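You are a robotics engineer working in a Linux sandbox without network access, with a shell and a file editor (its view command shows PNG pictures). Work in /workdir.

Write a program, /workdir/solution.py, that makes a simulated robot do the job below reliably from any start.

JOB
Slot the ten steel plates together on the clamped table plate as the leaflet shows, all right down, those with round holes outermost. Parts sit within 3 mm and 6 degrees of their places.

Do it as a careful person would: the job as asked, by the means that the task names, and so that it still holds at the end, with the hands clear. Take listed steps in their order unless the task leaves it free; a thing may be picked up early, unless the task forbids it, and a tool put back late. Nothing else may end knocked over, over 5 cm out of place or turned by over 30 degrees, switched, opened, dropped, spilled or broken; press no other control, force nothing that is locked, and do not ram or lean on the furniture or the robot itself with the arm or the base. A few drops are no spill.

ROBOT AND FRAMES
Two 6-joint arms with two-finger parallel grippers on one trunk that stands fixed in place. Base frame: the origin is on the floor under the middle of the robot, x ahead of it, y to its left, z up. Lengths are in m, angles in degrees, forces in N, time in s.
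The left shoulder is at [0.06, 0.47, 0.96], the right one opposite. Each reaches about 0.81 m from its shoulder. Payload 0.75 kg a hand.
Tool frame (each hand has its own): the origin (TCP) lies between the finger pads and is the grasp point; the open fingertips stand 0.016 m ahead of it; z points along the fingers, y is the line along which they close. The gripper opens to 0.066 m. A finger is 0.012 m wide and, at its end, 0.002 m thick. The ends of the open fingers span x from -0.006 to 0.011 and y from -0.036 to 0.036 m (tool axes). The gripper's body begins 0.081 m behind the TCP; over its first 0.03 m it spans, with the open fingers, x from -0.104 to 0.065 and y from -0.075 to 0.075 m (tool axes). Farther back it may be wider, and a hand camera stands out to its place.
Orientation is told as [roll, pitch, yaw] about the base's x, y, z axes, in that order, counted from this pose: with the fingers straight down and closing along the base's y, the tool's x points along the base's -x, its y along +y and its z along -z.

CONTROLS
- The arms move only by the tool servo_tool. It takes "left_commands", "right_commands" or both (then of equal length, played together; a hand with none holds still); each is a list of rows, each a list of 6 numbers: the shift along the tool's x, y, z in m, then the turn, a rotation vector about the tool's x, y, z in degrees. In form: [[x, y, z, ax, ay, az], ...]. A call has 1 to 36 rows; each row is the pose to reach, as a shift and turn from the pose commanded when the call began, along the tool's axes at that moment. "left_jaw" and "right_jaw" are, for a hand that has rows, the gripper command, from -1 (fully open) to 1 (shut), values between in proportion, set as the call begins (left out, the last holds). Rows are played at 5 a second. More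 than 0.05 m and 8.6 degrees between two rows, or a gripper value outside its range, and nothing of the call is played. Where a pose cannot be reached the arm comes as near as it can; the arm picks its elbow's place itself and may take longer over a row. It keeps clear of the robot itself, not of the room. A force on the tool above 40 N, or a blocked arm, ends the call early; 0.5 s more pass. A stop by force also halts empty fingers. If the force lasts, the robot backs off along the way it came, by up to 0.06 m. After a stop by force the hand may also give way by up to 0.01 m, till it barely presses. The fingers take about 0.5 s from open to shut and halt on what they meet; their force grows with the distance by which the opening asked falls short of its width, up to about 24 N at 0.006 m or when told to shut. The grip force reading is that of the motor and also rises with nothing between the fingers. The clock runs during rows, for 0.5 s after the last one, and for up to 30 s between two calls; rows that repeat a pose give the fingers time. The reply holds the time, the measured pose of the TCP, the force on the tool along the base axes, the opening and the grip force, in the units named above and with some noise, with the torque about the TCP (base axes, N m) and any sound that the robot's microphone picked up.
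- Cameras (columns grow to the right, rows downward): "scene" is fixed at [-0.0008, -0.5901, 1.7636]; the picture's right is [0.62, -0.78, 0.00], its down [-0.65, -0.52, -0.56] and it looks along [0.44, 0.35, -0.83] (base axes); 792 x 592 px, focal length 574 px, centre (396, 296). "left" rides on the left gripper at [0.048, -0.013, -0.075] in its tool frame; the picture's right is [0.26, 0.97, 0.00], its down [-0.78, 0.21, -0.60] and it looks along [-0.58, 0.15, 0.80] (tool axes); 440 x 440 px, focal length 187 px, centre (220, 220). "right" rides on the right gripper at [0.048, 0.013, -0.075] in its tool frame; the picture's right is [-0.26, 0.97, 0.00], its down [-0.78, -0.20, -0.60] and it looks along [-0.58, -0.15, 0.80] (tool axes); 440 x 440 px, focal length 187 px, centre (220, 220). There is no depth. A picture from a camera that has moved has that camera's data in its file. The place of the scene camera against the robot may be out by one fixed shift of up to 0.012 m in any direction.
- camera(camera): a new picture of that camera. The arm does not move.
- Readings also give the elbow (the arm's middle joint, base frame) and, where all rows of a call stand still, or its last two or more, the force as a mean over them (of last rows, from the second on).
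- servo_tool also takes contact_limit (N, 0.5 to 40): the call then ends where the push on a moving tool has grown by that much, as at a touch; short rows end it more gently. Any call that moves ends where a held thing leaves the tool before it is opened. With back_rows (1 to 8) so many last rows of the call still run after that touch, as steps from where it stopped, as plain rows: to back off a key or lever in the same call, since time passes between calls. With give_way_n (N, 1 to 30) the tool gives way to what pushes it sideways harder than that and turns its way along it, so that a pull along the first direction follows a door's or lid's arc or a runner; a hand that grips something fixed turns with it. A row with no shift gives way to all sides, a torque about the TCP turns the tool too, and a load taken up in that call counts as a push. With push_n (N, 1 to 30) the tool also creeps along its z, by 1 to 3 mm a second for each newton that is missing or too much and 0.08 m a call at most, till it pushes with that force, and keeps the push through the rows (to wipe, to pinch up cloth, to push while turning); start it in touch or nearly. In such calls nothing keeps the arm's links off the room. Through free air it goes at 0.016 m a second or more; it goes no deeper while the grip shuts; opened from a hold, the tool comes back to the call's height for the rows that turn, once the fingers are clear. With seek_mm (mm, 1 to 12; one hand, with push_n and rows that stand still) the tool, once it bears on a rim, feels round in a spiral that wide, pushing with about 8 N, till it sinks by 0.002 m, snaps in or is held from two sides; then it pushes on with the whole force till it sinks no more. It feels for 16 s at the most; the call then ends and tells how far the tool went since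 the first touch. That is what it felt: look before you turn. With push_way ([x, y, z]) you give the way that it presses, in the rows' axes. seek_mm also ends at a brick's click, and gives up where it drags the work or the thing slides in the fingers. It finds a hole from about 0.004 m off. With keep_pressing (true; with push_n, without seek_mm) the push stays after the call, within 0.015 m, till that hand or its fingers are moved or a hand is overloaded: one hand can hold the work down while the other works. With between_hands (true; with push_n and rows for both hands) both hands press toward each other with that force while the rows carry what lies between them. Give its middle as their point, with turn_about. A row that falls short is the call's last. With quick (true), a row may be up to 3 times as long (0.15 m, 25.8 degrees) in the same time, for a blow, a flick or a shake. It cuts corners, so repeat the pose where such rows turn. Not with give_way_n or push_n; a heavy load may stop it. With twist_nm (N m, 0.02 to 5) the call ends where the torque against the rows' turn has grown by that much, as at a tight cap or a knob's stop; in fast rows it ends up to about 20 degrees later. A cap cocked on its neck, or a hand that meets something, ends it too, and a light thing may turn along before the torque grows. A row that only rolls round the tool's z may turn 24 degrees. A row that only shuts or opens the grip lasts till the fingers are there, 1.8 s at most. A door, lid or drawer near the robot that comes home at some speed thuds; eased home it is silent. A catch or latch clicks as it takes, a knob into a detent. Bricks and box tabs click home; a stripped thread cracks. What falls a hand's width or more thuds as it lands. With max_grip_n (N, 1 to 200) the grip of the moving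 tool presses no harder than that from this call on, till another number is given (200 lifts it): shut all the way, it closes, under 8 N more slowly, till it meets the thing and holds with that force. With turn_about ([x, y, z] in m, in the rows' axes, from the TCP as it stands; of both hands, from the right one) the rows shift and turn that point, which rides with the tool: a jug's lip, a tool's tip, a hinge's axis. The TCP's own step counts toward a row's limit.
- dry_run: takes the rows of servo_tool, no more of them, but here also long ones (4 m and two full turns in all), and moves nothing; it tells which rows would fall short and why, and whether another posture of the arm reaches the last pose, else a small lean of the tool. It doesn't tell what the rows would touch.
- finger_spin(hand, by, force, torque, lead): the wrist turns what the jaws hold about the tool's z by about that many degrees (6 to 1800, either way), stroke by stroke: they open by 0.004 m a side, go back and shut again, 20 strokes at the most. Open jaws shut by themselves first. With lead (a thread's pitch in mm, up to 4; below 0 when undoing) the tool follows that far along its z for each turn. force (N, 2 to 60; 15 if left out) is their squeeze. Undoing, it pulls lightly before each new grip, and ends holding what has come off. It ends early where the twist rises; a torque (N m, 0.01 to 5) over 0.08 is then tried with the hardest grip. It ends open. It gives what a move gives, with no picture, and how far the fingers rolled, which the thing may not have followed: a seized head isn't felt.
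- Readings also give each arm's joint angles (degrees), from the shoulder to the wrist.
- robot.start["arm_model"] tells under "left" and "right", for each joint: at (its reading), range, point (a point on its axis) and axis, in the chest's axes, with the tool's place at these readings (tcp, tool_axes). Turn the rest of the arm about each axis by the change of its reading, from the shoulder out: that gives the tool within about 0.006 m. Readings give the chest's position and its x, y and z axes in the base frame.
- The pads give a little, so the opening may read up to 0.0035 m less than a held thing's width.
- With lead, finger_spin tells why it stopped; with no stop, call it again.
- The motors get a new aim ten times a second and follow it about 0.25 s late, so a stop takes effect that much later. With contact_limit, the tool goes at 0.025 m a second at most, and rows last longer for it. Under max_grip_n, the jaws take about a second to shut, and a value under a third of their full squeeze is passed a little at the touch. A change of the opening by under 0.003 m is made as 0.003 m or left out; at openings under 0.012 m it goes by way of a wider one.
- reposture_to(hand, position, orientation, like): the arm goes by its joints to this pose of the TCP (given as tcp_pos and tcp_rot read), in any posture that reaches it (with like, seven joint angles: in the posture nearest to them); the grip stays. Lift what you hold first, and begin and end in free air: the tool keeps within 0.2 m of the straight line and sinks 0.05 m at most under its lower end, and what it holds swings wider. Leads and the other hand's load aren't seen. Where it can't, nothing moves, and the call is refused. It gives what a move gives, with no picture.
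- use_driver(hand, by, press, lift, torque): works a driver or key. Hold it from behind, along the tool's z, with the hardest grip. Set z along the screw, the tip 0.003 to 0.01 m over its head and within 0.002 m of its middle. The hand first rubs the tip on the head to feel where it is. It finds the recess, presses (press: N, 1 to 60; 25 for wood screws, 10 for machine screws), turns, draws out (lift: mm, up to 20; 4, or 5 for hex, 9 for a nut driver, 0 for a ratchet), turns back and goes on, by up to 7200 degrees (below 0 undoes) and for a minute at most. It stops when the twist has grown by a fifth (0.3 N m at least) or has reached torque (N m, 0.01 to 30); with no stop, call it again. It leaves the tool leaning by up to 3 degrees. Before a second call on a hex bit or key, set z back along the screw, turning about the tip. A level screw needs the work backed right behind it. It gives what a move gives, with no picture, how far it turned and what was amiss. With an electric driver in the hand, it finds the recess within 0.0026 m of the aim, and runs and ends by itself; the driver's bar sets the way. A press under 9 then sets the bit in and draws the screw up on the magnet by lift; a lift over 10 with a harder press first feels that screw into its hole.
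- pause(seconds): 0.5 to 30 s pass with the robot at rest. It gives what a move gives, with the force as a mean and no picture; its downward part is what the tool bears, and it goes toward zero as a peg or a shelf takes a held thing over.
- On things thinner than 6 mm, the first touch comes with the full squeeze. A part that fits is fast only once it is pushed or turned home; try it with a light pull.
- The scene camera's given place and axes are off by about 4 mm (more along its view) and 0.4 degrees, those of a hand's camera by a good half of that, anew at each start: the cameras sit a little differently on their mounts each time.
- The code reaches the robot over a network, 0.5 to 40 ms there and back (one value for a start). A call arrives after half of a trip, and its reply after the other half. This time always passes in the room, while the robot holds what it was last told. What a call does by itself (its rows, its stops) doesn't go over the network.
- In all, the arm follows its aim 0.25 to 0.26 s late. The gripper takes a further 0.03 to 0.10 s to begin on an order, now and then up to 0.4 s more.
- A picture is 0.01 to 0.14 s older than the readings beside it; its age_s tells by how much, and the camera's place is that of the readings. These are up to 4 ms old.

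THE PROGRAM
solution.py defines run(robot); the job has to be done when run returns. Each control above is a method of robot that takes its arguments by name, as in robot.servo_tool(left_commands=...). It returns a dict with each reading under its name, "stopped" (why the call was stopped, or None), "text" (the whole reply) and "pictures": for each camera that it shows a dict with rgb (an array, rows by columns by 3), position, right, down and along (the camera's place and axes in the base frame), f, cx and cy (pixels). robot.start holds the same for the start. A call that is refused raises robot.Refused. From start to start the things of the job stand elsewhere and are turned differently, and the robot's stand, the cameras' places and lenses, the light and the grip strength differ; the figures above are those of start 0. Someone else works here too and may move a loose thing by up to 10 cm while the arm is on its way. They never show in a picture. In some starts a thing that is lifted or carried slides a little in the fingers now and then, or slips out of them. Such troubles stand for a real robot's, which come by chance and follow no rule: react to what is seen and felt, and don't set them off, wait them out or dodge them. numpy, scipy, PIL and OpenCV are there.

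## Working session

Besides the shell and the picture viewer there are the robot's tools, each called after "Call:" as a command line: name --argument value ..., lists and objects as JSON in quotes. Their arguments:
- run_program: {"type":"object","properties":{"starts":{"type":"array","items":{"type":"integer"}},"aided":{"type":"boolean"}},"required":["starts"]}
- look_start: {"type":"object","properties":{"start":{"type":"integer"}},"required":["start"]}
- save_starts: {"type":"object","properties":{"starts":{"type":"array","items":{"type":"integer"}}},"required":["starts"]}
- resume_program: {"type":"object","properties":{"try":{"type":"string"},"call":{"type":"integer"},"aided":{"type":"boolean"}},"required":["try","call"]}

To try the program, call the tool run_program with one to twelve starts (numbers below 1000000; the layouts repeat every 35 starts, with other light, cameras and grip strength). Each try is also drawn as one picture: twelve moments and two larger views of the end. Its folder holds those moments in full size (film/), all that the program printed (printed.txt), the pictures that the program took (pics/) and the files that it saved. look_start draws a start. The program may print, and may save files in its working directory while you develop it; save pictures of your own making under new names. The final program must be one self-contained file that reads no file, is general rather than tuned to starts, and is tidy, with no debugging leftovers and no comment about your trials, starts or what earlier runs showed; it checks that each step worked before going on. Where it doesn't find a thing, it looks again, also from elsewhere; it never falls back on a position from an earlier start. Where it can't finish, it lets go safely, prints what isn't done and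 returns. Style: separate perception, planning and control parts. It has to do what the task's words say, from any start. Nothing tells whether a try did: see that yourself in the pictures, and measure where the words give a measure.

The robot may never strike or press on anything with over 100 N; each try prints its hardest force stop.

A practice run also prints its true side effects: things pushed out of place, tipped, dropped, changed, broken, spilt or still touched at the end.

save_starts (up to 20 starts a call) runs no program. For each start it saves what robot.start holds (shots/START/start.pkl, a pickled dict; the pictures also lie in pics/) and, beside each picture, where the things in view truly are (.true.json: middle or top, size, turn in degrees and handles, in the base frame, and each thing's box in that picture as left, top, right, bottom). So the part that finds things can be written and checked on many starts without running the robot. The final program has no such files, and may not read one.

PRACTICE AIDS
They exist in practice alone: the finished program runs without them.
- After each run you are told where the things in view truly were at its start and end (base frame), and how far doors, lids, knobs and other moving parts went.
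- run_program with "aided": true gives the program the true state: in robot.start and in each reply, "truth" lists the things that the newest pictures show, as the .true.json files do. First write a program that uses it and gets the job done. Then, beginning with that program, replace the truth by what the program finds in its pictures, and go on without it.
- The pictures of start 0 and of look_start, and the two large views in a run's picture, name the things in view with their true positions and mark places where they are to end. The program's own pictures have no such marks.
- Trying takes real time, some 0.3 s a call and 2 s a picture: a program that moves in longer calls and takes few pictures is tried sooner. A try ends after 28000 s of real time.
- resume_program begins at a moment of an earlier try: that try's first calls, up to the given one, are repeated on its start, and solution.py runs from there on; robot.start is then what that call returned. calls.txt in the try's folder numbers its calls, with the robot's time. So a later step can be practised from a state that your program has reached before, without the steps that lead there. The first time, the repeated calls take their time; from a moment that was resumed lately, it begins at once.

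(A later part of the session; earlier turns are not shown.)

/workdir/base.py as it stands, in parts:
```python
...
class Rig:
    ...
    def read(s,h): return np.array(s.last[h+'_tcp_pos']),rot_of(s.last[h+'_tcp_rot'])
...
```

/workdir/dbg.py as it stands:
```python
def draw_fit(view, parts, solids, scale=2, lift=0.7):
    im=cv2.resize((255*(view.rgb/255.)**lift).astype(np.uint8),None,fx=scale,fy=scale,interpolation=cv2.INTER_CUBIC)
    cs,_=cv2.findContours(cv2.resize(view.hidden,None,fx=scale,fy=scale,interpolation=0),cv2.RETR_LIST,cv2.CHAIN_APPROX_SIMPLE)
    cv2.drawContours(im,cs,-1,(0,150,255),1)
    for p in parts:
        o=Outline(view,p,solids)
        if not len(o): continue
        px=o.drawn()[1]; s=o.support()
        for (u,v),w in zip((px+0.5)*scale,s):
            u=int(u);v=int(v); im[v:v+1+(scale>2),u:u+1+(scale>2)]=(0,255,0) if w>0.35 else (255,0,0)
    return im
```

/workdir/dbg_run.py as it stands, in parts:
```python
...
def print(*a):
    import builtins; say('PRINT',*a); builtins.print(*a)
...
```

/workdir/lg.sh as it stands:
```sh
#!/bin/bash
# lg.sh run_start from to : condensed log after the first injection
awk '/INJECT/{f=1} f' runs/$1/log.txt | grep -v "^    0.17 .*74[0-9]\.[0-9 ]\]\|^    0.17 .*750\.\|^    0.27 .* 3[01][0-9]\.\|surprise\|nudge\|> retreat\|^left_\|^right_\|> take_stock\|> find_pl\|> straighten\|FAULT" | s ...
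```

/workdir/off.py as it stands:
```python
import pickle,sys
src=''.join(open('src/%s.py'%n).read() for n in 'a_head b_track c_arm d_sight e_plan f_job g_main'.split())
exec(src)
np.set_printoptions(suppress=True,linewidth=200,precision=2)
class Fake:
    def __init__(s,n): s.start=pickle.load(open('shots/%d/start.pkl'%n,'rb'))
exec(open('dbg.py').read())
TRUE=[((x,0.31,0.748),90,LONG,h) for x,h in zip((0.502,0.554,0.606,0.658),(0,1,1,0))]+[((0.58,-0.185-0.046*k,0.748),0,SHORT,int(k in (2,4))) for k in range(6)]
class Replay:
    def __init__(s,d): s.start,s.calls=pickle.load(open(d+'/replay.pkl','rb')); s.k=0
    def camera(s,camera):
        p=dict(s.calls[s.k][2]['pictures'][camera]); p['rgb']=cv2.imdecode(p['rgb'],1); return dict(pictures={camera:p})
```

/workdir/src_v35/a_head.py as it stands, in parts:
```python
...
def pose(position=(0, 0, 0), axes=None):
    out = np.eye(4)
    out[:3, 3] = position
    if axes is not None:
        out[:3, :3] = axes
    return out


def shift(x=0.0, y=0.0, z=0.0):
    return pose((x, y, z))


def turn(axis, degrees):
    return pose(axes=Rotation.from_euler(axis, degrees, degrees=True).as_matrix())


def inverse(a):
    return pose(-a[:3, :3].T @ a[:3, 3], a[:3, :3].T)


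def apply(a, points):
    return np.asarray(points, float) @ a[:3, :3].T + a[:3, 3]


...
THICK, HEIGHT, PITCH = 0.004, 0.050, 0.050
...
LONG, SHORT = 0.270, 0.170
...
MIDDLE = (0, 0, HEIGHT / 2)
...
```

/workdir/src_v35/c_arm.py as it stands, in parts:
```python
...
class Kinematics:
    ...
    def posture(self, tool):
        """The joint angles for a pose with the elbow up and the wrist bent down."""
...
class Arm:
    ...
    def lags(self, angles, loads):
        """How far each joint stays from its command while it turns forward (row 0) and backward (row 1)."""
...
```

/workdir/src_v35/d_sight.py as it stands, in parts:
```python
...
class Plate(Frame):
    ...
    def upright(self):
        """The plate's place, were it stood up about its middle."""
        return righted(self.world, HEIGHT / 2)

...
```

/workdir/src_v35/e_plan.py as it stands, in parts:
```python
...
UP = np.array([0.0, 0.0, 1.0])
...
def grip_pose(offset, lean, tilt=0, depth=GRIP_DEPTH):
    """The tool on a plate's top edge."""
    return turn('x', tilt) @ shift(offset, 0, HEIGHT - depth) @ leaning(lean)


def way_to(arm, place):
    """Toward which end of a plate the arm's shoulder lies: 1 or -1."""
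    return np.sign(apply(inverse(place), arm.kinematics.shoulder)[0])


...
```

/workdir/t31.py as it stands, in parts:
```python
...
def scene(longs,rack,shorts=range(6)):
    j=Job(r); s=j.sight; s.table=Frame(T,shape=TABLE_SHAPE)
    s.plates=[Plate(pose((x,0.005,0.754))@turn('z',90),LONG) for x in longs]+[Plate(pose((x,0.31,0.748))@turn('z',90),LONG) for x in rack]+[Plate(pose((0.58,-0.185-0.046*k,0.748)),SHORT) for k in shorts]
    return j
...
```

```bash
cd /workdir && ./lg.sh 039_start12 1 70
```

```text
INJECT drop [ 0.59 -0.04  0.83] -10.22503197972057
PRINT Looking again, since injected drop
> let_go c243
SURVEY False table [  5.4  -1.2 -10.8   0.    0.    0.1]
SURVEY False table [  5.4  -1.2 -10.8   0.    0.    0.1]
#73 c277 DROPPED VIEW 
SURVEY False table [  5.4  -1.2 -10.8   0.    0.    0.1]
SURVEY True table [  5.4  -1.2 -10.8   0.    0.    0.1]
    0.17 False  [574.9   2.2 821.5] yaw -0.3 holes 0.06 [0.26 0.16 0.   0.   0.3  0.52 0.16 0.   0.07 0.15 0.59 0.3  0.  ]
=== plate [0.58 0.   0.81] to [ 0.59 -0.07  0.74] call 293
> haul c293
> reach_for c293
   go l [ 1.7  0.7 -2.  -0.  -0.2  0.1] q [  48.   61.   30.   -5.   67. -129.] F [-15.4, 17.9, -2.0] w 0.066
      plate moved [-1.1  0.2  0.2 -0.  -0.1  0. ] sup [0.27] ERR [-6.3 26.3 20.6] yaw -0.3 tilt 83.5/0
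PRINT Looking again, since the plate is not where it was
   go l [-3.9  1.5 -6.4  0.9  0.6 -0.1] q [  48.   58.   32.   -4.   67. -129.] F [1.4, -1.8, -4.4] w 0.066
SURVEY False table [  5.4  -1.2 -10.8   0.    0.    0.1]
SURVEY False table [  5.4  -1.2 -10.8   0.    0.    0.1]
#91 c328 DROPPED VIEW 
SURVEY True table [  5.4  -1.2 -10.8   0.    0.    0.1]
    0.17 False  [574.9   2.3 822. ] yaw -0.3 holes 0.06 [0.26 0.23 0.   0.   0.32 0.53 0.22 0.   0.06 0.1  0.55 0.29 0.  ]
SURVEY True table [  5.4  -1.2 -10.8   0.    0.    0.1]
    0.17 False  [574.9   2.3 822. ] yaw -0.3 holes 0.06 [0.26 0.23 0.   0.   0.32 0.53 0.22 0.   0.06 0.1  0.55 0.29 0.  ]
=== plate [0.58 0.   0.81] to [ 0.59 -0.07  0.74] call 344
> haul c344
> reach_for c344
   go l [ 2.2 -0.7  1.6 -0.1 -0.2  0.2] q [  48.   62.   28.   -4.   69. -129.] F [-14.7, 18.4, -1.5] w 0.066
      plate moved [-0.6 -0.   0.3 -0.  -0.1 -0. ] sup [0.25] ERR [-5.9 26.2 20.6] yaw -0.3 tilt 84.1/0
PRINT Looking again, since the plate is not where it was
   go l [ 0.4 -0.6 -1.   0.2  0.1 -0.1] q [  48.   59.   29.   -2.   69. -129.] F [17.4, -20.1, -0.3] w 0.066
SURVEY False table [  5.4  -1.2 -10.8   0.    0.    0.1]
SURVEY False table [  5.4  -1.2 -10.8   0.    0.    0.1]
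#109 c379 DROPPED VIEW 
SURVEY True table [  5.4  -1.2 -10.8   0.    0.    0.1]
    0.17 False  [585.  -84.9 739.1] yaw 0.3 holes 0.05 [0.31 0.   0.   0.   0.34 0.85 0.06 0.64 0.   0.   0.7  0.   0.  ]
SURVEY True table [  5.4  -1.2 -10.8   0.    0.    0.1]
    0.17 False  [585.  -84.9 739.1] yaw 0.3 holes 0.05 [0.31 0.   0.   0.   0.34 0.85 0.06 0.64 0.   0.   0.7  0.   0.  ]
=== plate [ 0.59 -0.09  0.73] to [ 0.59 -0.07  0.74] call 395
> swing_out c395
   go r [-0.4 -0.7  1.8  0.2  0.1 -0. ] q [ 33.  44.  69.  17.  52. 110.] F [12.0, 7.5, -2.2] w 0.066
   go r [-0.7 -0.5 -1.4 -0.2  0.5  0.4] q [ 33.  48.  71.  17.  46. 108.] F [-2.9, -2.0, 1.9] w 0.066
   go r [-0.4 -0.2  3.6 -0.2  0.2  0.2] q [ 33.  49.  71.  17.  44. 108.] F [-3.1, -2.8, 8.2] w 0.066
   go r [-0.4 -0.4  3.5 -0.2  0.2  0.3] q [ 33.  49.  71.  17.  44. 108.] F [-6.7, -5.8, 9.0] w 0.066
   go r [-24.5  27.8   1.2   1.2   2.8   1.1] q [31. 54. 61. 22. 55. 95.] F [-31.5, -5.7, 10.9] w 0.066
   go r [-0.2  0.4  1.4 -0.  -0.1 -0.2] q [ 29.  47.  61.  18.  59. 100.] F [10.9, 5.1, -2.2] w 0.066
      plate moved [-3.  -0.8 -8.2  2.9  5.6 -1.3] sup [0.01 0.66] ERR [ 19.9  76.  -28. ] yaw 0.2 tilt 73.1/0
PRINT Giving up, since a fallen plate is not where it was shifted to
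PRINT Not done: 6 plates are not slotted in, and 0 are not right down.
real time 1373
```

```bash
cd /workdir && ls runs/039_start12 | grep -v "^f[0-9]" | head -30; ls runs/039_start12/film; cat mont.py | head -20; grep -n "^#" runs/039_start12/log.txt | sed -n 58,70p | cut -c1-150
```

```text
calls.txt
data.pkl
film
film.png
glances.pkl
log.txt
pics
printed.txt
replay0.pkl
replay1.pkl
replay2.pkl
solution.py
00_0s.png
01_34s.png
02_83s.png
03_139s.png
04_178s.png
05_246s.png
06_305s.png
07_424s.png
08_546s.png
09_789s.png
10_941s.png
11_1095s.png
import sys
from PIL import Image, ImageDraw
def mont(files,out,cols=2,scale=2,rot=False):
    ims=[]
    for f in files:
        im=Image.open(f).convert('RGB') if isinstance(f,str) else Image.fromarray(f)
        if rot and im.size[0]==im.size[1]: im=im.rotate(180)
        im=im.resize((int(im.size[0]*scale),int(im.size[1]*scale)),Image.BICUBIC)
        if isinstance(f,str): ImageDraw.Draw(im).text((3,3),f.split('/')[-1],fill=(255,0,255))
        ims.append(im)
    w=max(i.size[0] for i in ims); h=max(i.size[1] for i in ims); rows=(len(ims)+cols-1)//cols
    M=Image.new('RGB',(w*cols,h*rows))
    for k,i in enumerate(ims): M.paste(i,((k%cols)*w,(k//cols)*h))
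    M.save(out)
if __name__=='__main__':
    mont(sys.argv[4:],sys.argv[1],int(sys.argv[2]),float(sys.argv[3]),True)
265:#57 c229  r surprise [-0.4 -0.5 -0.5 -0.  -0.2 -0.2] sup 0.70
269:#58 c232 GLANCE [ 0.  -0.   0.   0.2 -0.   0. ] sup 0.80
272:#59 c234 GLANCE [-0.2 -0.   0.6  0.1  0.3 -0.1] sup 0.78
274:#60 c236 GLANCE [-0.4 -0.   0.6  0.1  0.9 -0. ] sup 0.80
276:#61 c240  r surprise [-2.3 -0.7 -2.8 -0.4  0.5  0.2] sup 0.65 l surprise [ 2.1  1.6 -4.8  0.5  0.1  0.2] sup 0.67
286:#62 c251  l surprise [ 0.4 -0.6  1.8 -0.3 -0.7 -0.1] sup 0.60 r surprise [-4.3  4.8  0.7  0.4  0.7  1.1] sup 0.52
289:#63 c255  l surprise [-0.5  0.1 -0.1  0.1 -0.1  0.3] sup 0.65
290:#64 c257  l surprise [-3.  -1.3  0.4  0.  -0.3 -0. ] sup 0.68
291:#65 c259  l surprise [-0.   0.3 -0.1  0.2  0.  -0. ] sup 0.50
292:#66 c261  l surprise [-0.2 -0.4  0.1  0.2 -0.3 -0.2] sup 0.73
293:#67 c264  r surprise [-0.9  2.2 -1.5 -0.2 -0.1  0.1] sup 0.59
294:#68 c266  r surprise [ 1.8 -0.8 -1.6  0.3  0.1 -0. ] sup 0.52
295:#69 c268  r surprise [ 1.4 -2.5  1.3  0.5  0.1  0.3] sup 0.53
```

```bash
cd /workdir && R=runs/039_start12 && python3 mont.py v/a.png 2 0.8 $R/f062_left.jpg $R/f062_right.jpg $R/f067_right.jpg $R/f068_right.jpg; sed -n 276,290p $R/log.txt | cut -c1-220
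```

```text
#61 c240  r surprise [-2.3 -0.7 -2.8 -0.4  0.5  0.2] sup 0.65 l surprise [ 2.1  1.6 -4.8  0.5  0.1  0.2] sup 0.67
      plate moved [-0.7  0.3 -1.8  0.2  0.9  0.1] sup [0.77 0.52] off [-2.7  1.2 81.9 -0.2  1.3  0.4] ERR [-0.1 -0.7 -0.1] yaw -0.6 tilt 1.3/1
> slot_in c240
   go r [ 1.7  1.6  2.8  0.2 -0.4  0.1] q [  46.   45.   57.  -17.   52. -127.] F [12.1, 13.5, -3.3] w 0.0037
INJECT drop [ 0.59 -0.04  0.83] -10.22503197972057
PRINT Looking again, since injected drop
> take_stock c243
> let_go c243
> retreat c244
> retreat c245
#62 c251  l surprise [ 0.4 -0.6  1.8 -0.3 -0.7 -0.1] sup 0.60 r surprise [-4.3  4.8  0.7  0.4  0.7  1.1] sup 0.52
   FAULT [ 0.59 -0.07  0.74] [0. 0. 6. 0. 0. 0.]
> find_plates c251
#63 c255  l surprise [-0.5  0.1 -0.1  0.1 -0.1  0.3] sup 0.65
#64 c257  l surprise [-3.  -1.3  0.4  0.  -0.3 -0. ] sup 0.68
```

View /workdir/v/a.png

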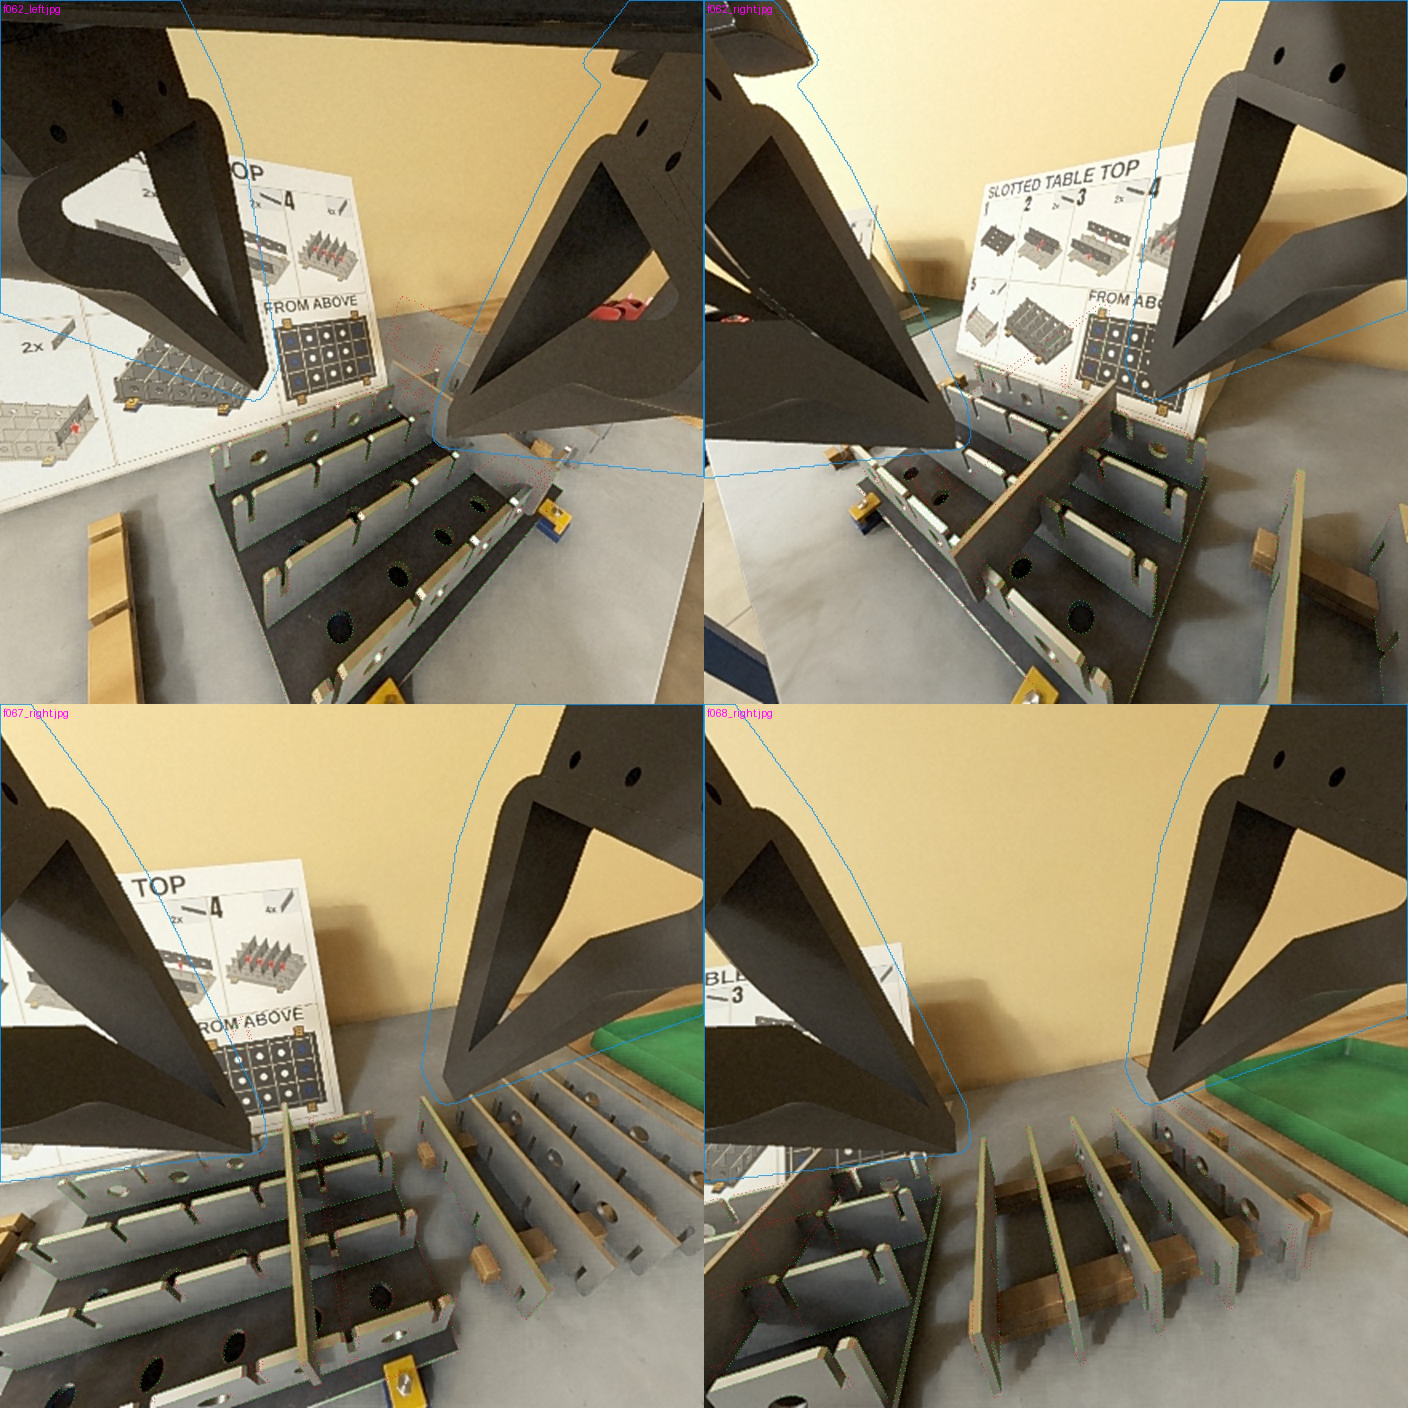

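```bash
cd /workdir && R=runs/039_start12 && sed -n 288,345p $R/log.txt | cut -c1-190
```

```text
> find_plates c251
#63 c255  l surprise [-0.5  0.1 -0.1  0.1 -0.1  0.3] sup 0.65
#64 c257  l surprise [-3.  -1.3  0.4  0.  -0.3 -0. ] sup 0.68
#65 c259  l surprise [-0.   0.3 -0.1  0.2  0.  -0. ] sup 0.50
#66 c261  l surprise [-0.2 -0.4  0.1  0.2 -0.3 -0.2] sup 0.73
#67 c264  r surprise [-0.9  2.2 -1.5 -0.2 -0.1  0.1] sup 0.59
#68 c266  r surprise [ 1.8 -0.8 -1.6  0.3  0.1 -0. ] sup 0.52
#69 c268  r surprise [ 1.4 -2.5  1.3  0.5  0.1  0.3] sup 0.53
#70 c270  r surprise [-0.1 -0.8 -1.2  0.2 -0.1  0. ] sup 0.67
SURVEY False table [  5.4  -1.2 -10.8   0.    0.    0.1]
    0.17 True  [ 580.2 -277.1  748. ] yaw -0.0 holes 0.62 [0.   0.   0.   0.   0.64 0.63 0.64 0.7 ]
    0.17 False  [ 580.3 -231.1  747.9] yaw -0.0 holes 0.09 [0.   0.   0.   0.   0.56 0.69 0.46 0.59]
    0.17 False  [ 580.1 -185.   748.1] yaw 0.0 holes 0.15 [0.47 0.   0.   0.   0.54 0.58 0.46 0.66]
    0.17 False  [ 580.2 -322.8  748.2] yaw -180.0 holes 0.12 [0.   0.   0.   0.   0.45 0.53 0.59 0.49]
    0.17 True  [ 580.2 -368.8  747.9] yaw -0.0 holes 0.62 [0.   0.   0.   0.   0.53 0.65 0.66 0.59]
    0.17 False  [584.1 -76.2 750.4] yaw -0.2 holes 0.03 [0.53 0.   0.   0.   0.23 0.19 0.08 0.  ]
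SURVEY False table [  5.4  -1.2 -10.8   0.    0.    0.1]
    0.17 True  [ 580.2 -277.1  748. ] yaw -0.0 holes 0.64 [0.   0.   0.   0.   0.64 0.64 0.65 0.69]
    0.17 True  [ 580.1 -368.8  747.9] yaw -0.0 holes 0.62 [0.   0.   0.   0.   0.53 0.65 0.66 0.58]
    0.17 False  [ 580.3 -231.1  747.9] yaw -0.0 holes 0.09 [0.   0.   0.   0.   0.56 0.69 0.47 0.59]
    0.17 False  [ 580.1 -185.   748.1] yaw -0.0 holes 0.14 [0.47 0.   0.   0.   0.54 0.58 0.48 0.66]
    0.17 False  [ 580.1 -322.9  748.1] yaw -180.0 holes 0.13 [0.   0.   0.   0.   0.46 0.53 0.59 0.5 ]
    0.17 False  [585.2 -79.4 750.7] yaw -0.3 holes 0.04 [0.55 0.   0.   0.   0.22 0.21 0.19 0.  ]
#71 c273  l surprise [-0.4  1.5  0.6  0.3 -0.4  0.4] sup 0.68
#72 c275  l surprise [-0.3  0.8 -1.2  0.2  0.2 -0. ] sup 0.50
#73 c277 DROPPED VIEW 
#74 c280  r surprise [-1.6  1.2 -2.9  0.1  0.4  0.1] sup 0.64
#75 c282  r surprise [-0.7  0.4  1.8  0.4 -0.3  0.2] sup 0.57
#76 c284  r surprise [-0.8 -0.3 -0.2 -0.  -0.1  0. ] sup 0.69
SURVEY False table [  5.4  -1.2 -10.8   0.    0.    0.1]
    0.17 True  [ 580.2 -277.   748. ] yaw -0.0 holes 0.60 [0.   0.   0.   0.   0.64 0.62 0.64 0.69 0.   0.08 0.65 0.51 0.71]
    0.17 True  [ 580.2 -368.8  747.9] yaw 0.0 holes 0.62 [0.   0.   0.   0.   0.52 0.65 0.67 0.6  0.   0.59 0.71 0.7  0.61]
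    0.17 False  [ 580.2 -231.   748. ] yaw 0.0 holes 0.08 [0.   0.   0.   0.   0.56 0.69 0.47 0.6  0.   0.14 0.58 0.5  0.61]
    0.17 False  [ 580.1 -322.9  748.1] yaw -0.0 holes 0.11 [0.   0.   0.   0.   0.47 0.52 0.58 0.49 0.   0.02 0.75 0.49 0.53]
    0.17 False  [ 580.1 -185.   748.1] yaw 0.0 holes 0.16 [0.46 0.   0.   0.   0.53 0.59 0.46 0.66 0.   0.13 0.6  0.56 0.65]
    0.17 False  [586.7 -76.2 750.3] yaw -0.3 holes 0.07 [0.53 0.   0.   0.   0.22 0.21 0.29 0.   0.03 0.21 0.13 0.12 0.  ]
SURVEY True table [  5.4  -1.2 -10.8   0.    0.    0.1]
    0.17 True  [ 580.1 -277.   748.1] yaw -0.0 holes 0.60 [0.   0.   0.   0.   0.64 0.63 0.65 0.69 0.   0.08 0.65 0.51 0.72]
    0.17 True  [ 580.2 -368.8  748.1] yaw 0.0 holes 0.62 [0.   0.   0.   0.   0.53 0.65 0.67 0.6  0.   0.59 0.71 0.7  0.6 ]
    0.17 False  [ 580.2 -231.   748.1] yaw 0.0 holes 0.08 [0.   0.   0.   0.   0.56 0.69 0.48 0.59 0.   0.14 0.58 0.44 0.61]
    0.17 False  [ 580.1 -322.9  748.2] yaw -180.0 holes 0.11 [0.   0.   0.   0.   0.45 0.53 0.59 0.49 0.   0.08 0.76 0.5  0.53]
    0.17 False  [ 580.1 -185.   748.2] yaw 0.0 holes 0.14 [0.46 0.   0.   0.   0.53 0.58 0.49 0.66 0.   0.02 0.61 0.43 0.65]
    0.17 False  [574.9   2.2 821.5] yaw -0.3 holes 0.06 [0.26 0.16 0.   0.   0.3  0.52 0.16 0.   0.07 0.15 0.59 0.3  0.  ]
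#77 c289  l surprise [ 0.1 -0.1  0.3 -0.  -0.2  0. ] sup 0.63 r surprise [-0.5  0.6  0.9  0.1  0.2  0.1] sup 0.55
> straighten c289
#78 c291  l surprise [-0.  -0.1  0.1  0.   0.   0. ] sup 0.62 r surprise [ 0.6  0.6 -0.6  0.1 -0.1 -0. ] sup 0.54
> retreat c291
> retreat c292
=== plate [0.58 0.   0.81] to [ 0.59 -0.07  0.74] call 293
> haul c293
> reach_for c293
   go l [ 1.7  0.7 -2.  -0.  -0.2  0.1] q [  48.   61.   30.   -5.   67. -129.] F [-15.4, 17.9, -2.0] w 0.066
#79 c296  l surprise [ 4.1 -0.2  1.4  0.1 -0.9  0.4] sup 0.61
      plate moved [-1.1  0.2  0.2 -0.  -0.1  0. ] sup [0.27] off [-6.2 72.1 67.8 83.5 -0.2 -0.3] ERR [-6.3 26.3 20.6] yaw -0.3 tilt 83.5/0
PRINT Looking again, since the plate is not where it was
> take_stock c296
> retreat c296
   go l [-3.9  1.5 -6.4  0.9  0.6 -0.1] q [  48.   58.   32.   -4.   67. -129.] F [1.4, -1.8, -4.4] w 0.066
```

```bash
cd /workdir && ls t2*.py t3*.py; head -40 t28.py; grep -l replay *.py
```

```text
t2.py
t20.py
t21.py
t22.py
t23.py
t24.py
t25.py
t26.py
t27.py
t28.py
t29.py
t3.py
t30.py
t31.py
exec(open('off.py').read())
job=Job(Fake(0)); L,R=[h.arm for h in job.hands]
table=pose((0.58,0.005,0.754))
P=[Plate(pose(p)@turn('z',y),l,bool(h)) for p,y,l,h in TRUE]
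grid=[Plate(s,l,h) for s,l,h in seats_in_order(table)]
def flat(c,yaw,l): return Plate(pose(c)@turn('z',yaw)@turn('x',90)@shift(z=-HEIGHT/2),l)
for arm,p,o in ((L,flat((0.636,0.31,0.762),90,LONG),P[:3]),(L,flat((0.68,0.31,0.762),90,LONG),P[:3]),(L,flat((0.524,0.31,0.762),90,LONG),P[1:3]),(L,flat((0.48,0.31,0.762),90,LONG),P[1:3]),(L,flat((0.625,0.31,0.762),90,LONG),[]),(L,flat((0.645,0.31,0.762),90,LONG),[]),(R,flat((0.58,-0.1,0.806),0,SHORT),grid[:4]),
  (R,flat((0.58,0,0.806),0,SHORT),grid[:4]),(R,flat((0.58,-0.05,0.806),0,SHORT),grid[:6]),(R,flat((0.58,-0.398,0.762),0,SHORT),P[4:9]),(L,flat((0.6,0.05,0.756),90,LONG),[])):
    try: print(apply(p.world,MIDDLE),np.degrees(np.arcsin(edge_grip(arm,p.upright,0,o)[0,2])))
    except Trouble as e: print(apply(p.world,MIDDLE),e)
an10.py
an12.py
an16.py
an17.py
an19.py
dbg_run.py
exp_common.py
off.py
solution.py
t13.py
t15.py
t16.py
t18.py
t21.py
t24.py
t7.py
t8.py
```

```bash
cd /workdir && ./lg.sh 039_start2 1 120
```

```text
INJECT drop [0.61 0.   0.81] 14.516220948429666
PRINT Looking again, since injected drop
> let_go c43
   go r [ 0.2 -1.4 -0.8 -0.1  0.3  0.2] q [ 42.  33.  85. -19.  21.  21.] F [0.8, 0.8, -5.4] w 0.0661
   go l [ 0.8  0.4  2.1 -0.3 -0.4  0. ] q [ 35.  60.  31.  19.  57. 113.] F [20.8, -13.6, 0.2] w 0.013
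SURVEY False table [ 2.1 -2.8 -6.   0.   0.  -0. ]
SURVEY True table [ 2.1 -2.8 -6.   0.   0.  -0. ]
    0.27 False  [574.2 -20.9 756.1] yaw 78.1 holes 0.01 [0.56 0.6  0.18 0.   0.46 0.5  0.  ]
=== plate [ 0.58 -0.02  0.75] to [0.61 0.   0.75] call 79
> haul c79
> reach_for c79
   go r [ 0.8 -0.7  1.7  0.  -0.2 -0.3] q [ 34.  50.  60.   6.  61. 133.] F [3.3, 2.6, 3.0] w 0.0661
      plate moved [-0.1  0.2  0.2 -0.1 -0.2  0.2] sup [0.75] ERR [ 0.6 -0.2  0.3] yaw -0.1 tilt 90.1/90
   go r [-0.3 -0.4  0.1 -0.1 -0.2  0.1] q [ 35.  52.  61.   6.  59. 133.] F [0.3, -0.1, 2.4] w 0.0661
      plate moved [-0.3 -0.4  0.1  0.1  0.1  0.2] sup [0.72] ERR [ 0.5  0.1 -0.1] yaw -0.0 tilt 90.2/90
   go r [-0.7 -1.1  3.6  0.  -0.1  0. ] q [ 35.  53.  62.   6.  57. 132.] F [-8.3, -7.1, 6.9] w 0.0658
> close_on c85
#26 c87 GLANCE [-0.4 -0.3  0.4 -0.2 -0.  -0.2] sup 0.74
   go r [-0.1  3.1  0.4  0.3 -0.5  0.3] q [ 40.  38.  84.  -2.  54. 159.] F [10.8, 8.5, -6.2] w 0.0499
   go r [-0.7  2.8 -0.3 -0.2  0.   0.5] q [ 39.  38.  90.   0.  45. 157.] F [8.4, 7.1, -5.3] w 0.0499
> let_go c89
> withdraw c90
   go r [-1.7 -0.7 -2.7 -0.2  0.4  0.1] q [ 39.  33.  89.   0.  50. 157.] F [-2.2, -0.6, -6.0] w 0.0629
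      plate moved [ 1.3 -0.4 -1.3  0.1 -0.5 -0.6] sup [0.68 0.75] ERR [-0.2  0.3  0. ] yaw -0.1 tilt 90.5/90
> pick_up c97
> reach_for c97
   go r [ 0.9  0.1  1.7 -0.1  0.1  0.1] q [ 43.  60.  40.   0.  72. 162.] F [4.9, 4.1, 3.4] w 0.0658
      plate moved [-0.2  0.1 -0.3 -0.1 -0.1 -0.3] sup [0.72] ERR [0.2 0.3 0.1] yaw -0.1 tilt 90.4/90
   go r [ 0.2  0.1  0.4 -0.   0.1  0.3] q [ 43.  61.  43.   0.  67. 163.] F [5.3, 4.1, 2.5] w 0.0658
      plate moved [ 0.2 -0.4  0.  -0.1  0.1  0. ] sup [0.71] ERR [ 0.   0.1 -0.3] yaw -0.1 tilt 90.4/90
   go r [-0.3  1.   4.2  0.  -0.2 -0.2] q [ 43.  62.  44.  -0.  65. 163.] F [0.7, 0.5, 6.7] w 0.0655
> close_on c103
#30 c105 GLANCE [-0.2 -0.4  1.  -0.4 -0.2  0. ] sup 0.68
> carry c105
   go r [-2.   0.2 -1.9 -0.4  0.1  0. ] q [ 41.  62.  37.   6.  74. 160.] F [2.7, 3.3, -7.8] w 0.0499
   go r [-0.1  0.9  1.5 -0.1 -0.2  0.4] q [ 40.  62.  29.   9.  83. 160.] F [-5.3, -4.4, -9.4] w 0.0499
   go r [-0.2  0.9 -0.6 -0.2 -0.4 -0.1] q [ 40.  62.  29.   9.  82. 160.] F [9.6, 8.4, -1.8] w 0.0499
   go r [-0.2  2.   0.4  0.1 -0.1 -0. ] q [ 40.  62.  29.  10.  82. 160.] F [8.8, 8.2, -7.4] w 0.0499
   go r [-1.1  0.4  0.6 -0.3 -0.  -0. ] q [ 40.  62.  30.  17.  85. 161.] F [-2.1, -0.7, -3.5] w 0.0499
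   go r [-0.8 -0.1  1.8 -0.4  0.2 -0.1] q [ 40.  62.  30.  25.  87. 162.] F [-17.3, -14.0, -4.2] w 0.0499
   go r [ 0.5  1.1  4.2  0.1 -0.3  0.4] q [ 40.  62.  32.  32.  87. 162.] F [5.7, 3.5, -1.9] w 0.0499
   go r [ 0.   0.9  0.7 -1.4  1.7  1.7] q [ 43.  62.  33.  33.  88. 164.] F [-2.7, -2.8, -3.9] w 0.0499
PRINT Looking again, since the right arm does not reach that far
> put_back c113
> lay_back c113
   go r [-1.6  0.2 -0.8 -0.  -0.  -0.1] q [ 44.  60.  44.  -1.  66. 163.] F [-11.5, -10.0, -1.8] w 0.0499
   go r [ 0.4  1.8 -0.4  0.3 -0.3 -0.1] q [ 44.  62.  44.  -1.  64. 163.] F [4.3, 5.7, 3.1] w 0.0499
> let_go c115
> withdraw c116
   go r [ 2.   0.2  4.3  0.1 -0.4 -0.2] q [ 44.  59.  42.  -1.  69. 164.] F [13.8, 14.2, -2.3] w 0.0629
   go r [-0.5 -0.3 -1.5 -0.2  0.3  0.1] q [ 43.  56.  32.  -1.  82. 163.] F [-16.4, -15.7, -2.9] w 0.0629
SURVEY True table [ 2.1 -2.8 -6.   0.   0.  -0. ]
    0.27 False  [525.1 -70.1 761.6] yaw -120.1 holes 0.01 [0.58 0.51 0.   0.   0.52 0.42 0.  ]
SURVEY True table [ 2.1 -2.8 -6.   0.   0.  -0. ]
    0.27 False  [525.1 -70.1 761.6] yaw -120.1 holes 0.01 [0.58 0.51 0.   0.   0.52 0.42 0.  ]
=== plate [ 0.53 -0.07  0.76] to [0.61 0.   0.75] call 149
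> pick_up c149
> reach_for c149
   go r [ 0.9 -0.1  1.  -0.1 -0.  -0.1] q [ 43.  60.  41.  -0.  71. 163.] F [4.9, 4.0, 4.3] w 0.0658
      plate moved [ 0.1  0.6  0.1 -0.1 -0.3  0. ] sup [0.73] ERR [-0.1 -0.   0.2] yaw -0.4 tilt 90.1/90
   go r [ 0.6  0.6  1.6  0.1 -0.2  0.2] q [ 43.  61.  42.  -0.  68. 163.] F [3.0, 1.2, 4.2] w 0.0658
      plate moved [ 0.3 -0.4  0.1  0.   0.   0.1] sup [0.72] ERR [-0.3 -0.3 -0.2] yaw -0.3 tilt 90.1/90
   go r [ 1.2  0.5  4.1  0.  -0.3  0.1] q [ 43.  63.  42.  -0.  66. 163.] F [2.2, 1.4, 6.7] w 0.0658
> close_on c155
#43 c157 GLANCE [-0.1 -0.2  1.1 -0.4 -0.  -0. ] sup 0.67
> carry c157
   go r [-1.  -0.6 -3.3 -0.2  0.1  0. ] q [ 41.  63.  36.   6.  74. 160.] F [-4.3, -3.1, -8.6] w 0.0499
   go r [-0.5  0.9  0.2 -0.2 -0.1  0.1] q [ 40.  63.  27.   8.  83. 161.] F [12.0, 10.2, -6.6] w 0.0499
   go r [ -3.2  -2.1 -10.9  -0.8   0.6   0.1] q [ 40.  63.  30.   9.  82. 160.] F [8.6, 9.7, -4.9] w 0.0499
   go r [-2.  -0.5 -5.6 -0.4  0.5  0.1] q [ 40.  63.  28.   9.  83. 160.] F [-2.7, -1.1, -8.1] w 0.0499
   go r [ 0.4 -0.4  1.7 -0.  -0.3  0.1] q [ 40.  63.  28.  17.  85. 161.] F [10.3, 9.2, -5.9] w 0.0499
   go r [ 0.8 -0.5 -1.2  0.1 -0.1 -0.2] q [ 40.  63.  31.  24.  86. 162.] F [7.4, 6.0, -3.2] w 0.0499
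   go r [-1.  -1.2 -2.3 -0.2  0.4  0.2] q [ 41.  63.  33.  32.  87. 162.] F [10.6, 8.3, -2.9] w 0.0499
   go r [ 0.6 -0.  -1.8 -1.2  1.4  1.5] q [ 43.  63.  32.  33.  88. 164.] F [-3.6, -3.7, -7.6] w 0.0499
PRINT Looking again, since the right arm does not reach that far
> put_back c165
> lay_back c165
   go r [ 1.1  0.6  2.1 -0.  -0.4 -0. ] q [ 44.  61.  42.  -1.  68. 163.] F [3.9, 3.1, 0.4] w 0.0499
   go r [ 0.3 -0.2 -0.1 -0.2 -0.  -0. ] q [ 44.  63.  42.  -1.  66. 163.] F [4.5, 3.7, 4.3] w 0.0499
> let_go c167
> withdraw c168
   go r [-1.  -0.3 -3.  -0.1  0.3  0.1] q [ 44.  60.  41.  -0.  70. 163.] F [-1.7, -0.9, -5.5] w 0.0629
   go r [-0.2 -0.1 -0.6  0.   0.   0.1] q [ 44.  57.  30.  -0.  84. 163.] F [-15.3, -15.8, -2.7] w 0.0629
SURVEY True table [ 2.1 -2.8 -6.   0.   0.  -0. ]
    0.27 False  [525.4 -70.2 761.6] yaw -120.1 holes 0.01 [0.58 0.52 0.   0.   0.55 0.43 0.  ]
SURVEY True table [ 2.1 -2.8 -6.   0.   0.  -0. ]
    0.27 False  [525.4 -70.2 761.6] yaw -120.1 holes 0.01 [0.58 0.52 0.   0.   0.55 0.43 0.  ]
=== plate [ 0.53 -0.07  0.76] to [0.61 0.   0.75] call 201
> pick_up c201
> reach_for c201
   go r [ 2.1  0.5  0.5  0.  -0.   0.1] q [ 43.  61.  40.  -0.  71. 163.] F [4.9, 3.4, 3.7] w 0.0658
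      plate moved [ 0.2  0.6  0.3 -0.1 -0.3  0.1] sup [0.73] ERR [ 0.1 -0.1  0.2] yaw -0.5 tilt 90.1/90
   go r [ 0.7  0.4  2.3  0.1 -0.3  0.3] q [ 43.  61.  42.  -0.  68. 163.] F [4.3, 3.5, 3.1] w 0.0658
      plate moved [ 0.3 -0.3  0.1  0.   0.   0.1] sup [0.72] ERR [-0.1 -0.3 -0.1] yaw -0.4 tilt 90.1/90
   go r [ 0.4  0.5  4.2  0.2 -0.5  0.2] q [ 43.  63.  43.  -0.  65. 163.] F [-1.3, -2.4, 7.4] w 0.0658
> close_on c207
#56 c209 GLANCE [-0.2 -0.1  1.1 -0.3 -0.  -0.1] sup 0.67
> carry c209
   go r [-2.5 -0.9 -5.8 -0.3  0.   0.2] q [ 41.  63.  37.   6.  73. 160.] F [2.7, 2.5, -8.8] w 0.0499
   go r [-1.8  1.  -4.6 -0.4  0.1  0.2] q [ 41.  63.  29.   8.  82. 160.] F [-2.0, -1.8, -9.6] w 0.0499
   go r [-0.9  0.7  0.6 -0.2 -0.2  0.2] q [ 40.  62.  29.   8.  82. 160.] F [-6.2, -4.1, -8.7] w 0.0499
   go r [-0.2  0.2  2.2  0.   0.  -0.2] q [ 40.  62.  29.   8.  82. 161.] F [-16.5, -14.1, -4.5] w 0.0499
   go r [ 0.3 -0.7 -1.7 -0.5 -0.1  0. ] q [ 41.  63.  29.  15.  84. 161.] F [-3.0, -3.1, -4.0] w 0.0499
   go r [-3.6 -2.7 -9.4 -0.6  0.7  0.1] q [ 40.  62.  33.  24.  85. 161.] F [13.9, 12.0, -3.8] w 0.0499
   go r [-0.4 -1.  -5.6 -0.2  0.2  0. ] q [ 41.  62.  34.  31.  85. 162.] F [11.8, 8.6, -3.4] w 0.0499
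   go r [ 1.5  0.1 -3.1 -0.9  1.1  1.5] q [ 43.  62.  34.  33.  86. 164.] F [12.3, 11.1, -8.2] w 0.0499
   go r [ 1.5  0.5  0.7 -2.2  2.7  2.6] q [ 46.  62.  33.  33.  88. 167.] F [-6.3, -6.1, -8.8] w 0.0499
> offer c218
#57 c219 GLANCE [-0.4 -0.3  0.3  0.6 -0.1 -0. ] sup 0.78
> turn_over c219
   go r [ 0.3  1.3  1.  -0.  -0.   0.2] q [ 21.  40.  46.  30. 109. 150.] F [-10.7, -4.1, -6.3] w 0.0499
   go r [ 0.4 -0.4  2.5  0.2 -0.1 -0.2] q [ 64.  57.  52. -96.  78.  17.] F [-8.4, -18.0, -2.2] w 0.0499
   go r [-0.2  0.5  2.7 -0.2 -0.3 -0.2] q [ 64.  64.  50. -98.  79.  24.] F [-7.8, -17.1, 1.6] w 0.0499
      plate moved [-12.3  -6.4 -10.3   1.5   1.3  -1.8] sup [0.59] ERR [-1.1 -0.4  0.5] yaw 0.0 tilt 1.9/2
   go r [ 0.3 -0.6 -2.2 -0.7  0.  -0.3] q [ 65.  64.  50. -99.  78.  25.] F [2.3, 3.3, -10.9] w 0.0499
      plate moved [-0.4 -0.9 -0.8  0.3  0.3 -0.3] sup [0.63] ERR [-0.7  0.9  0.1] yaw 0.4 tilt 1.1/1
   go r [ 0.1  0.6  3.8  0.1 -0.2 -0.1] q [ 65.  63.  51. -99.  78.  26.] F [9.4, 20.1, -12.0] w 0.0499
      plate moved [-0.3 -0.1  0.2  0.1 -0.  -0.1] sup [0.64] ERR [-0.7  0.3 -0.9] yaw -0.1 tilt 0.2/0
PRINT Once more, since a move of the left arm was refused: it found no way there; nothing moved
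> offer c230
```

```bash
cd /workdir && cat off.py; cat t31.py
```

```text
import pickle,sys
src=''.join(open('src/%s.py'%n).read() for n in 'a_head b_track c_arm d_sight e_plan f_job g_main'.split())
exec(src)
np.set_printoptions(suppress=True,linewidth=200,precision=2)
class Fake:
    def __init__(s,n): s.start=pickle.load(open('shots/%d/start.pkl'%n,'rb'))
exec(open('dbg.py').read())
TRUE=[((x,0.31,0.748),90,LONG,h) for x,h in zip((0.502,0.554,0.606,0.658),(0,1,1,0))]+[((0.58,-0.185-0.046*k,0.748),0,SHORT,int(k in (2,4))) for k in range(6)]
class Replay:
    def __init__(s,d): s.start,s.calls=pickle.load(open(d+'/replay.pkl','rb')); s.k=0
    def camera(s,camera):
        p=dict(s.calls[s.k][2]['pictures'][camera]); p['rgb']=cv2.imdecode(p['rgb'],1); return dict(pictures={camera:p})
import pickle,runpy,numpy as np,glob
np.set_printoptions(suppress=True,precision=3,linewidth=200)
G={}; exec(''.join(open(f).read() for f in sorted(glob.glob('src/[a-g]_*.py'))),G); globals().update(G)
class R: pass
r=R(); r.start=pickle.load(open('shots/0/start.pkl','rb'))
T=pose((0.58,0.005,0.754))
def scene(longs,rack,shorts=range(6)):
    j=Job(r); s=j.sight; s.table=Frame(T,shape=TABLE_SHAPE)
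    s.plates=[Plate(pose((x,0.005,0.754))@turn('z',90),LONG) for x in longs]+[Plate(pose((x,0.31,0.748))@turn('z',90),LONG) for x in rack]+[Plate(pose((0.58,-0.185-0.046*k,0.748)),SHORT) for k in shorts]
    return j
def q(arm,t): return np.degrees(arm.kinematics.posture(t)).round(0)
def test(name,j,mid,yaw,way,L=LONG):
    p=Plate(pose(mid)@turn('z',yaw)@turn('x',way)@shift(z=-HEIGHT/2),L); j.sight.plates.append(p)
    seat=T@turn('z',90*(L==LONG)); place=offer_place(T,seat); h=j.nearest_hand(p.world); a=h.arm; oth=j.sight.besides(p)
    print('==',name,a.hand)
    for _ in range(4):
        m,e=h.edge_grips(p,place); print('  at',apply(p.world,MIDDLE),'yaw %.0f'%(np.arctan2(p.world[1,0],p.world[0,0])/DEG),'middle',None if m is None else np.degrees(np.arcsin(m[0,2])).round(),'end',None if e is None else np.degrees(np.arcsin(e[0,2])).round())
        if m is not None:
            print('    tilt',least_tilt(a,lambda t:tilting(a,p.upright,HEIGHT/2)(t)@m,0,STRETCHED),q(a,p.upright@m)); break
        if e is None:
            pp=pushing_pose(a,p)
            for s in (-0.2,0.05,1):
                t=swung_out(a,p,s)@pp; print('    push',t[:3,3],q(a,t),q(a,shift(z=0.06)@t),'clear %.4f self %.4f'%(clearance(gripper_skin(t,OPEN),oth),clearance(gripper_skin(t,OPEN),[p])),'low %.4f'%(gripper_skin(t,OPEN)[:,2].min()-0.754))
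            p.local=swung_out(a,p,0.85)@p.local
        else:
            g=inverse(p.world)@p.upright@e; end=np.sign(e[0,3])*L/2; P=haul_places(a,T,p)
            for pl in [p.world]+[heeled(between(p.world,P[0],s),end,8) for s in (0,.2,.4,.6,1)]+[heeled(P[-1],end,8),heeled(P[-1],end,3)]:
                t=pl@g; print('    haul',t[:3,3],q(a,t),a.reaches(t,STRETCHED),'clear %.4f plate %.4f'%(clearance(gripper_skin(t,HEIGHT),oth),clearance(apply(pl,p.shape.points),oth)))
            p.local=heeled(P[-1],end,3*(L==LONG))
test('a',scene([],[0.502,0.554,0.606]),(0.579,-0.004,0.756),85,-90)
test('a2',scene([],[0.502,0.554,0.606]),(0.58,0.011,0.756),90,-90)
test('a3',scene([],[0.502,0.554,0.606]),(0.625,0.011,0.756),90,90)
test('b',scene([0.605],[0.554,0.606]),(0.527,0.011,0.756),90,-90)
test('b2',scene([0.605],[0.554,0.606]),(0.576,0.011,0.756),90,90)
test('d2',scene([0.605,0.555,0.655],[]),(0.526,0.011,0.756),90,90)
test('e',scene([0.605,0.555,0.655,0.505],[],[0,1,2,3]),(0.58,-0.03,0.806),0,90,SHORT)
```

```bash
cd /workdir && cat > t32.py <<'E'
exec(open('t31.py').read().split("def test")[0])
j=scene([0.605],[0.554,0.606])
def lag(a,t,local,w):
    ang=a.kinematics.posture(t); return np.degrees(a.lags(ang,[(-w*UP,apply(local,MIDDLE))])[1,1]).round(2), np.degrees(ang).round()
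for h in j.hands:
    a=h.arm
    for mid,yaw in (((0.503,0.005+a.side*0.066,0.762),a.side*120),((0.636,0.31,0.762),90),((0.66,0.31,0.762),90),((0.6,0.31,0.762),90)):
        if a.side<0 and yaw==90: continue
        p=Plate(pose(mid)@turn('z',yaw)@turn('x',90)@shift(z=-HEIGHT/2),LONG)
        for lean in (-1,12,19,26):
            g=grip_pose(0,way_to(a,p.upright)*lean,depth=0.019); t=p.upright@g
            print(a.hand,mid,lean,[lag(a,shift(z=z)@t,inverse(t)@p.world,p.shape.weight) for z in (0,0.085)])
E
python3 t32.py; ./lg.sh 039_start2 120 175
```

```text
left (0.503, 0.07100000000000001, 0.762) -1 [(np.float64(3.99), array([ 42.,  70.,  28.,  -0.,  83., -18.])), (np.float64(3.95), array([ 42.,  70.,  16.,  -0.,  99., -18.]))]
left (0.503, 0.07100000000000001, 0.762) 12 [(np.float64(3.85), array([ 41.,  55.,  58.,   5.,  56., 158.])), (np.float64(3.85), array([ 41.,  48.,  54.,   4.,  66., 159.]))]
left (0.503, 0.07100000000000001, 0.762) 19 [(np.float64(3.78), array([ 40.,  51.,  67.,   9.,  44., 154.])), (np.float64(3.78), array([ 40.,  44.,  65.,   8.,  54., 156.]))]
left (0.503, 0.07100000000000001, 0.762) 26 [(np.float64(3.72), array([ 39.,  49.,  75.,  17.,  33., 147.])), (np.float64(3.72), array([ 39.,  40.,  73.,  13.,  43., 151.]))]
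left (0.636, 0.31, 0.762) -1 [(np.float64(3.99), array([ 16.,  69.,  29.,  -1.,  82., -74.])), (np.float64(3.97), array([ 16.,  69.,  16.,  -1.,  98., -74.]))]
left (0.636, 0.31, 0.762) 12 [(np.float64(3.95), array([12., 65., 39., 12., 74., 98.])), (np.float64(3.95), array([ 12.,  59.,  33.,  12.,  85., 101.]))]
left (0.636, 0.31, 0.762) 19 [(np.float64(3.93), array([ 9., 64., 42., 20., 72., 93.])), (np.float64(3.93), array([ 9., 58., 38., 19., 82., 97.]))]
left (0.636, 0.31, 0.762) 26 [(np.float64(3.91), array([ 7., 64., 44., 27., 71., 88.])), (np.float64(3.91), array([ 7., 57., 41., 26., 80., 93.]))]
left (0.66, 0.31, 0.762) -1 [(np.float64(3.65), array([ 15.,  88.,  16.,  -1., 103., -75.])), (np.float64(3.34), array([ 15.,  90.,  16.,  -1., 131., -76.]))]
left (0.66, 0.31, 0.762) 12 [(np.float64(4.02), array([ 11.,  77.,  16.,  12.,  88., 101.])), (np.float64(3.71), array([ 11.,  82.,  16.,  12., 108., 105.]))]
left (0.66, 0.31, 0.762) 19 [(np.float64(4.0), array([ 9., 79., 16., 19., 87., 98.])), (np.float64(3.78), array([  9.,  81.,  16.,  19., 104., 104.]))]
left (0.66, 0.31, 0.762) 26 [(np.float64(4.06), array([ 7., 76., 19., 26., 82., 94.])), (np.float64(4.0), array([ 7., 72., 16., 26., 94., 99.]))]
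left (0.6, 0.31, 0.762) -1 [(np.float64(3.76), array([ 17.,  57.,  54.,  -1.,  70., -73.])), (np.float64(3.76), array([ 17.,  50.,  50.,  -1.,  80., -73.]))]
left (0.6, 0.31, 0.762) 12 [(np.float64(3.72), array([12., 55., 60., 13., 64., 97.])), (np.float64(3.72), array([12., 47., 56., 12., 74., 99.]))]
left (0.6, 0.31, 0.762) 19 [(np.float64(3.7), array([10., 54., 62., 21., 63., 90.])), (np.float64(3.7), array([10., 47., 59., 20., 72., 94.]))]
left (0.6, 0.31, 0.762) 26 [(np.float64(3.68), array([ 8., 54., 63., 29., 62., 84.])), (np.float64(3.68), array([ 8., 47., 61., 27., 71., 89.]))]
right (0.503, -0.061000000000000006, 0.762) -1 [(np.float64(3.98), array([ 43.,  77.,  16.,  -0.,  91., -17.])), (np.float64(3.92), array([ 43.,  71.,  16.,  -0., 101., -17.]))]
right (0.503, -0.061000000000000006, 0.762) 12 [(np.float64(3.9), array([ 41.,  57.,  54.,   5.,  57., 159.])), (np.float64(3.9), array([ 41.,  50.,  51.,   4.,  68., 160.]))]
right (0.503, -0.061000000000000006, 0.762) 19 [(np.float64(3.83), array([ 41.,  53.,  65.,   9.,  45., 155.])), (np.float64(3.83), array([ 41.,  45.,  62.,   8.,  55., 157.]))]
right (0.503, -0.061000000000000006, 0.762) 26 [(np.float64(3.76), array([ 40.,  50.,  73.,  16.,  34., 148.])), (np.float64(3.76), array([ 40.,  41.,  71.,  13.,  44., 152.]))]
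> offer c230
PRINT Once more, since a move of the left arm was refused: it found no way there; nothing moved
> offer c230
PRINT Giving up, since a move of the left arm was refused: it found no way there; nothing moved
> put_back c230
   STOPPED call 231 time_s: 593.4
> let_go c231
> withdraw c232
   go r [ -1.2  -0.7 -15.6  -0.9   0.1   0.2] q [  65.   60.   53. -101.   78.   26.] F [7.8, 16.9, -5.1] w 0.0629
PRINT Not done: 10 plates are not slotted in, and 0 are not right down.
real time 830
```

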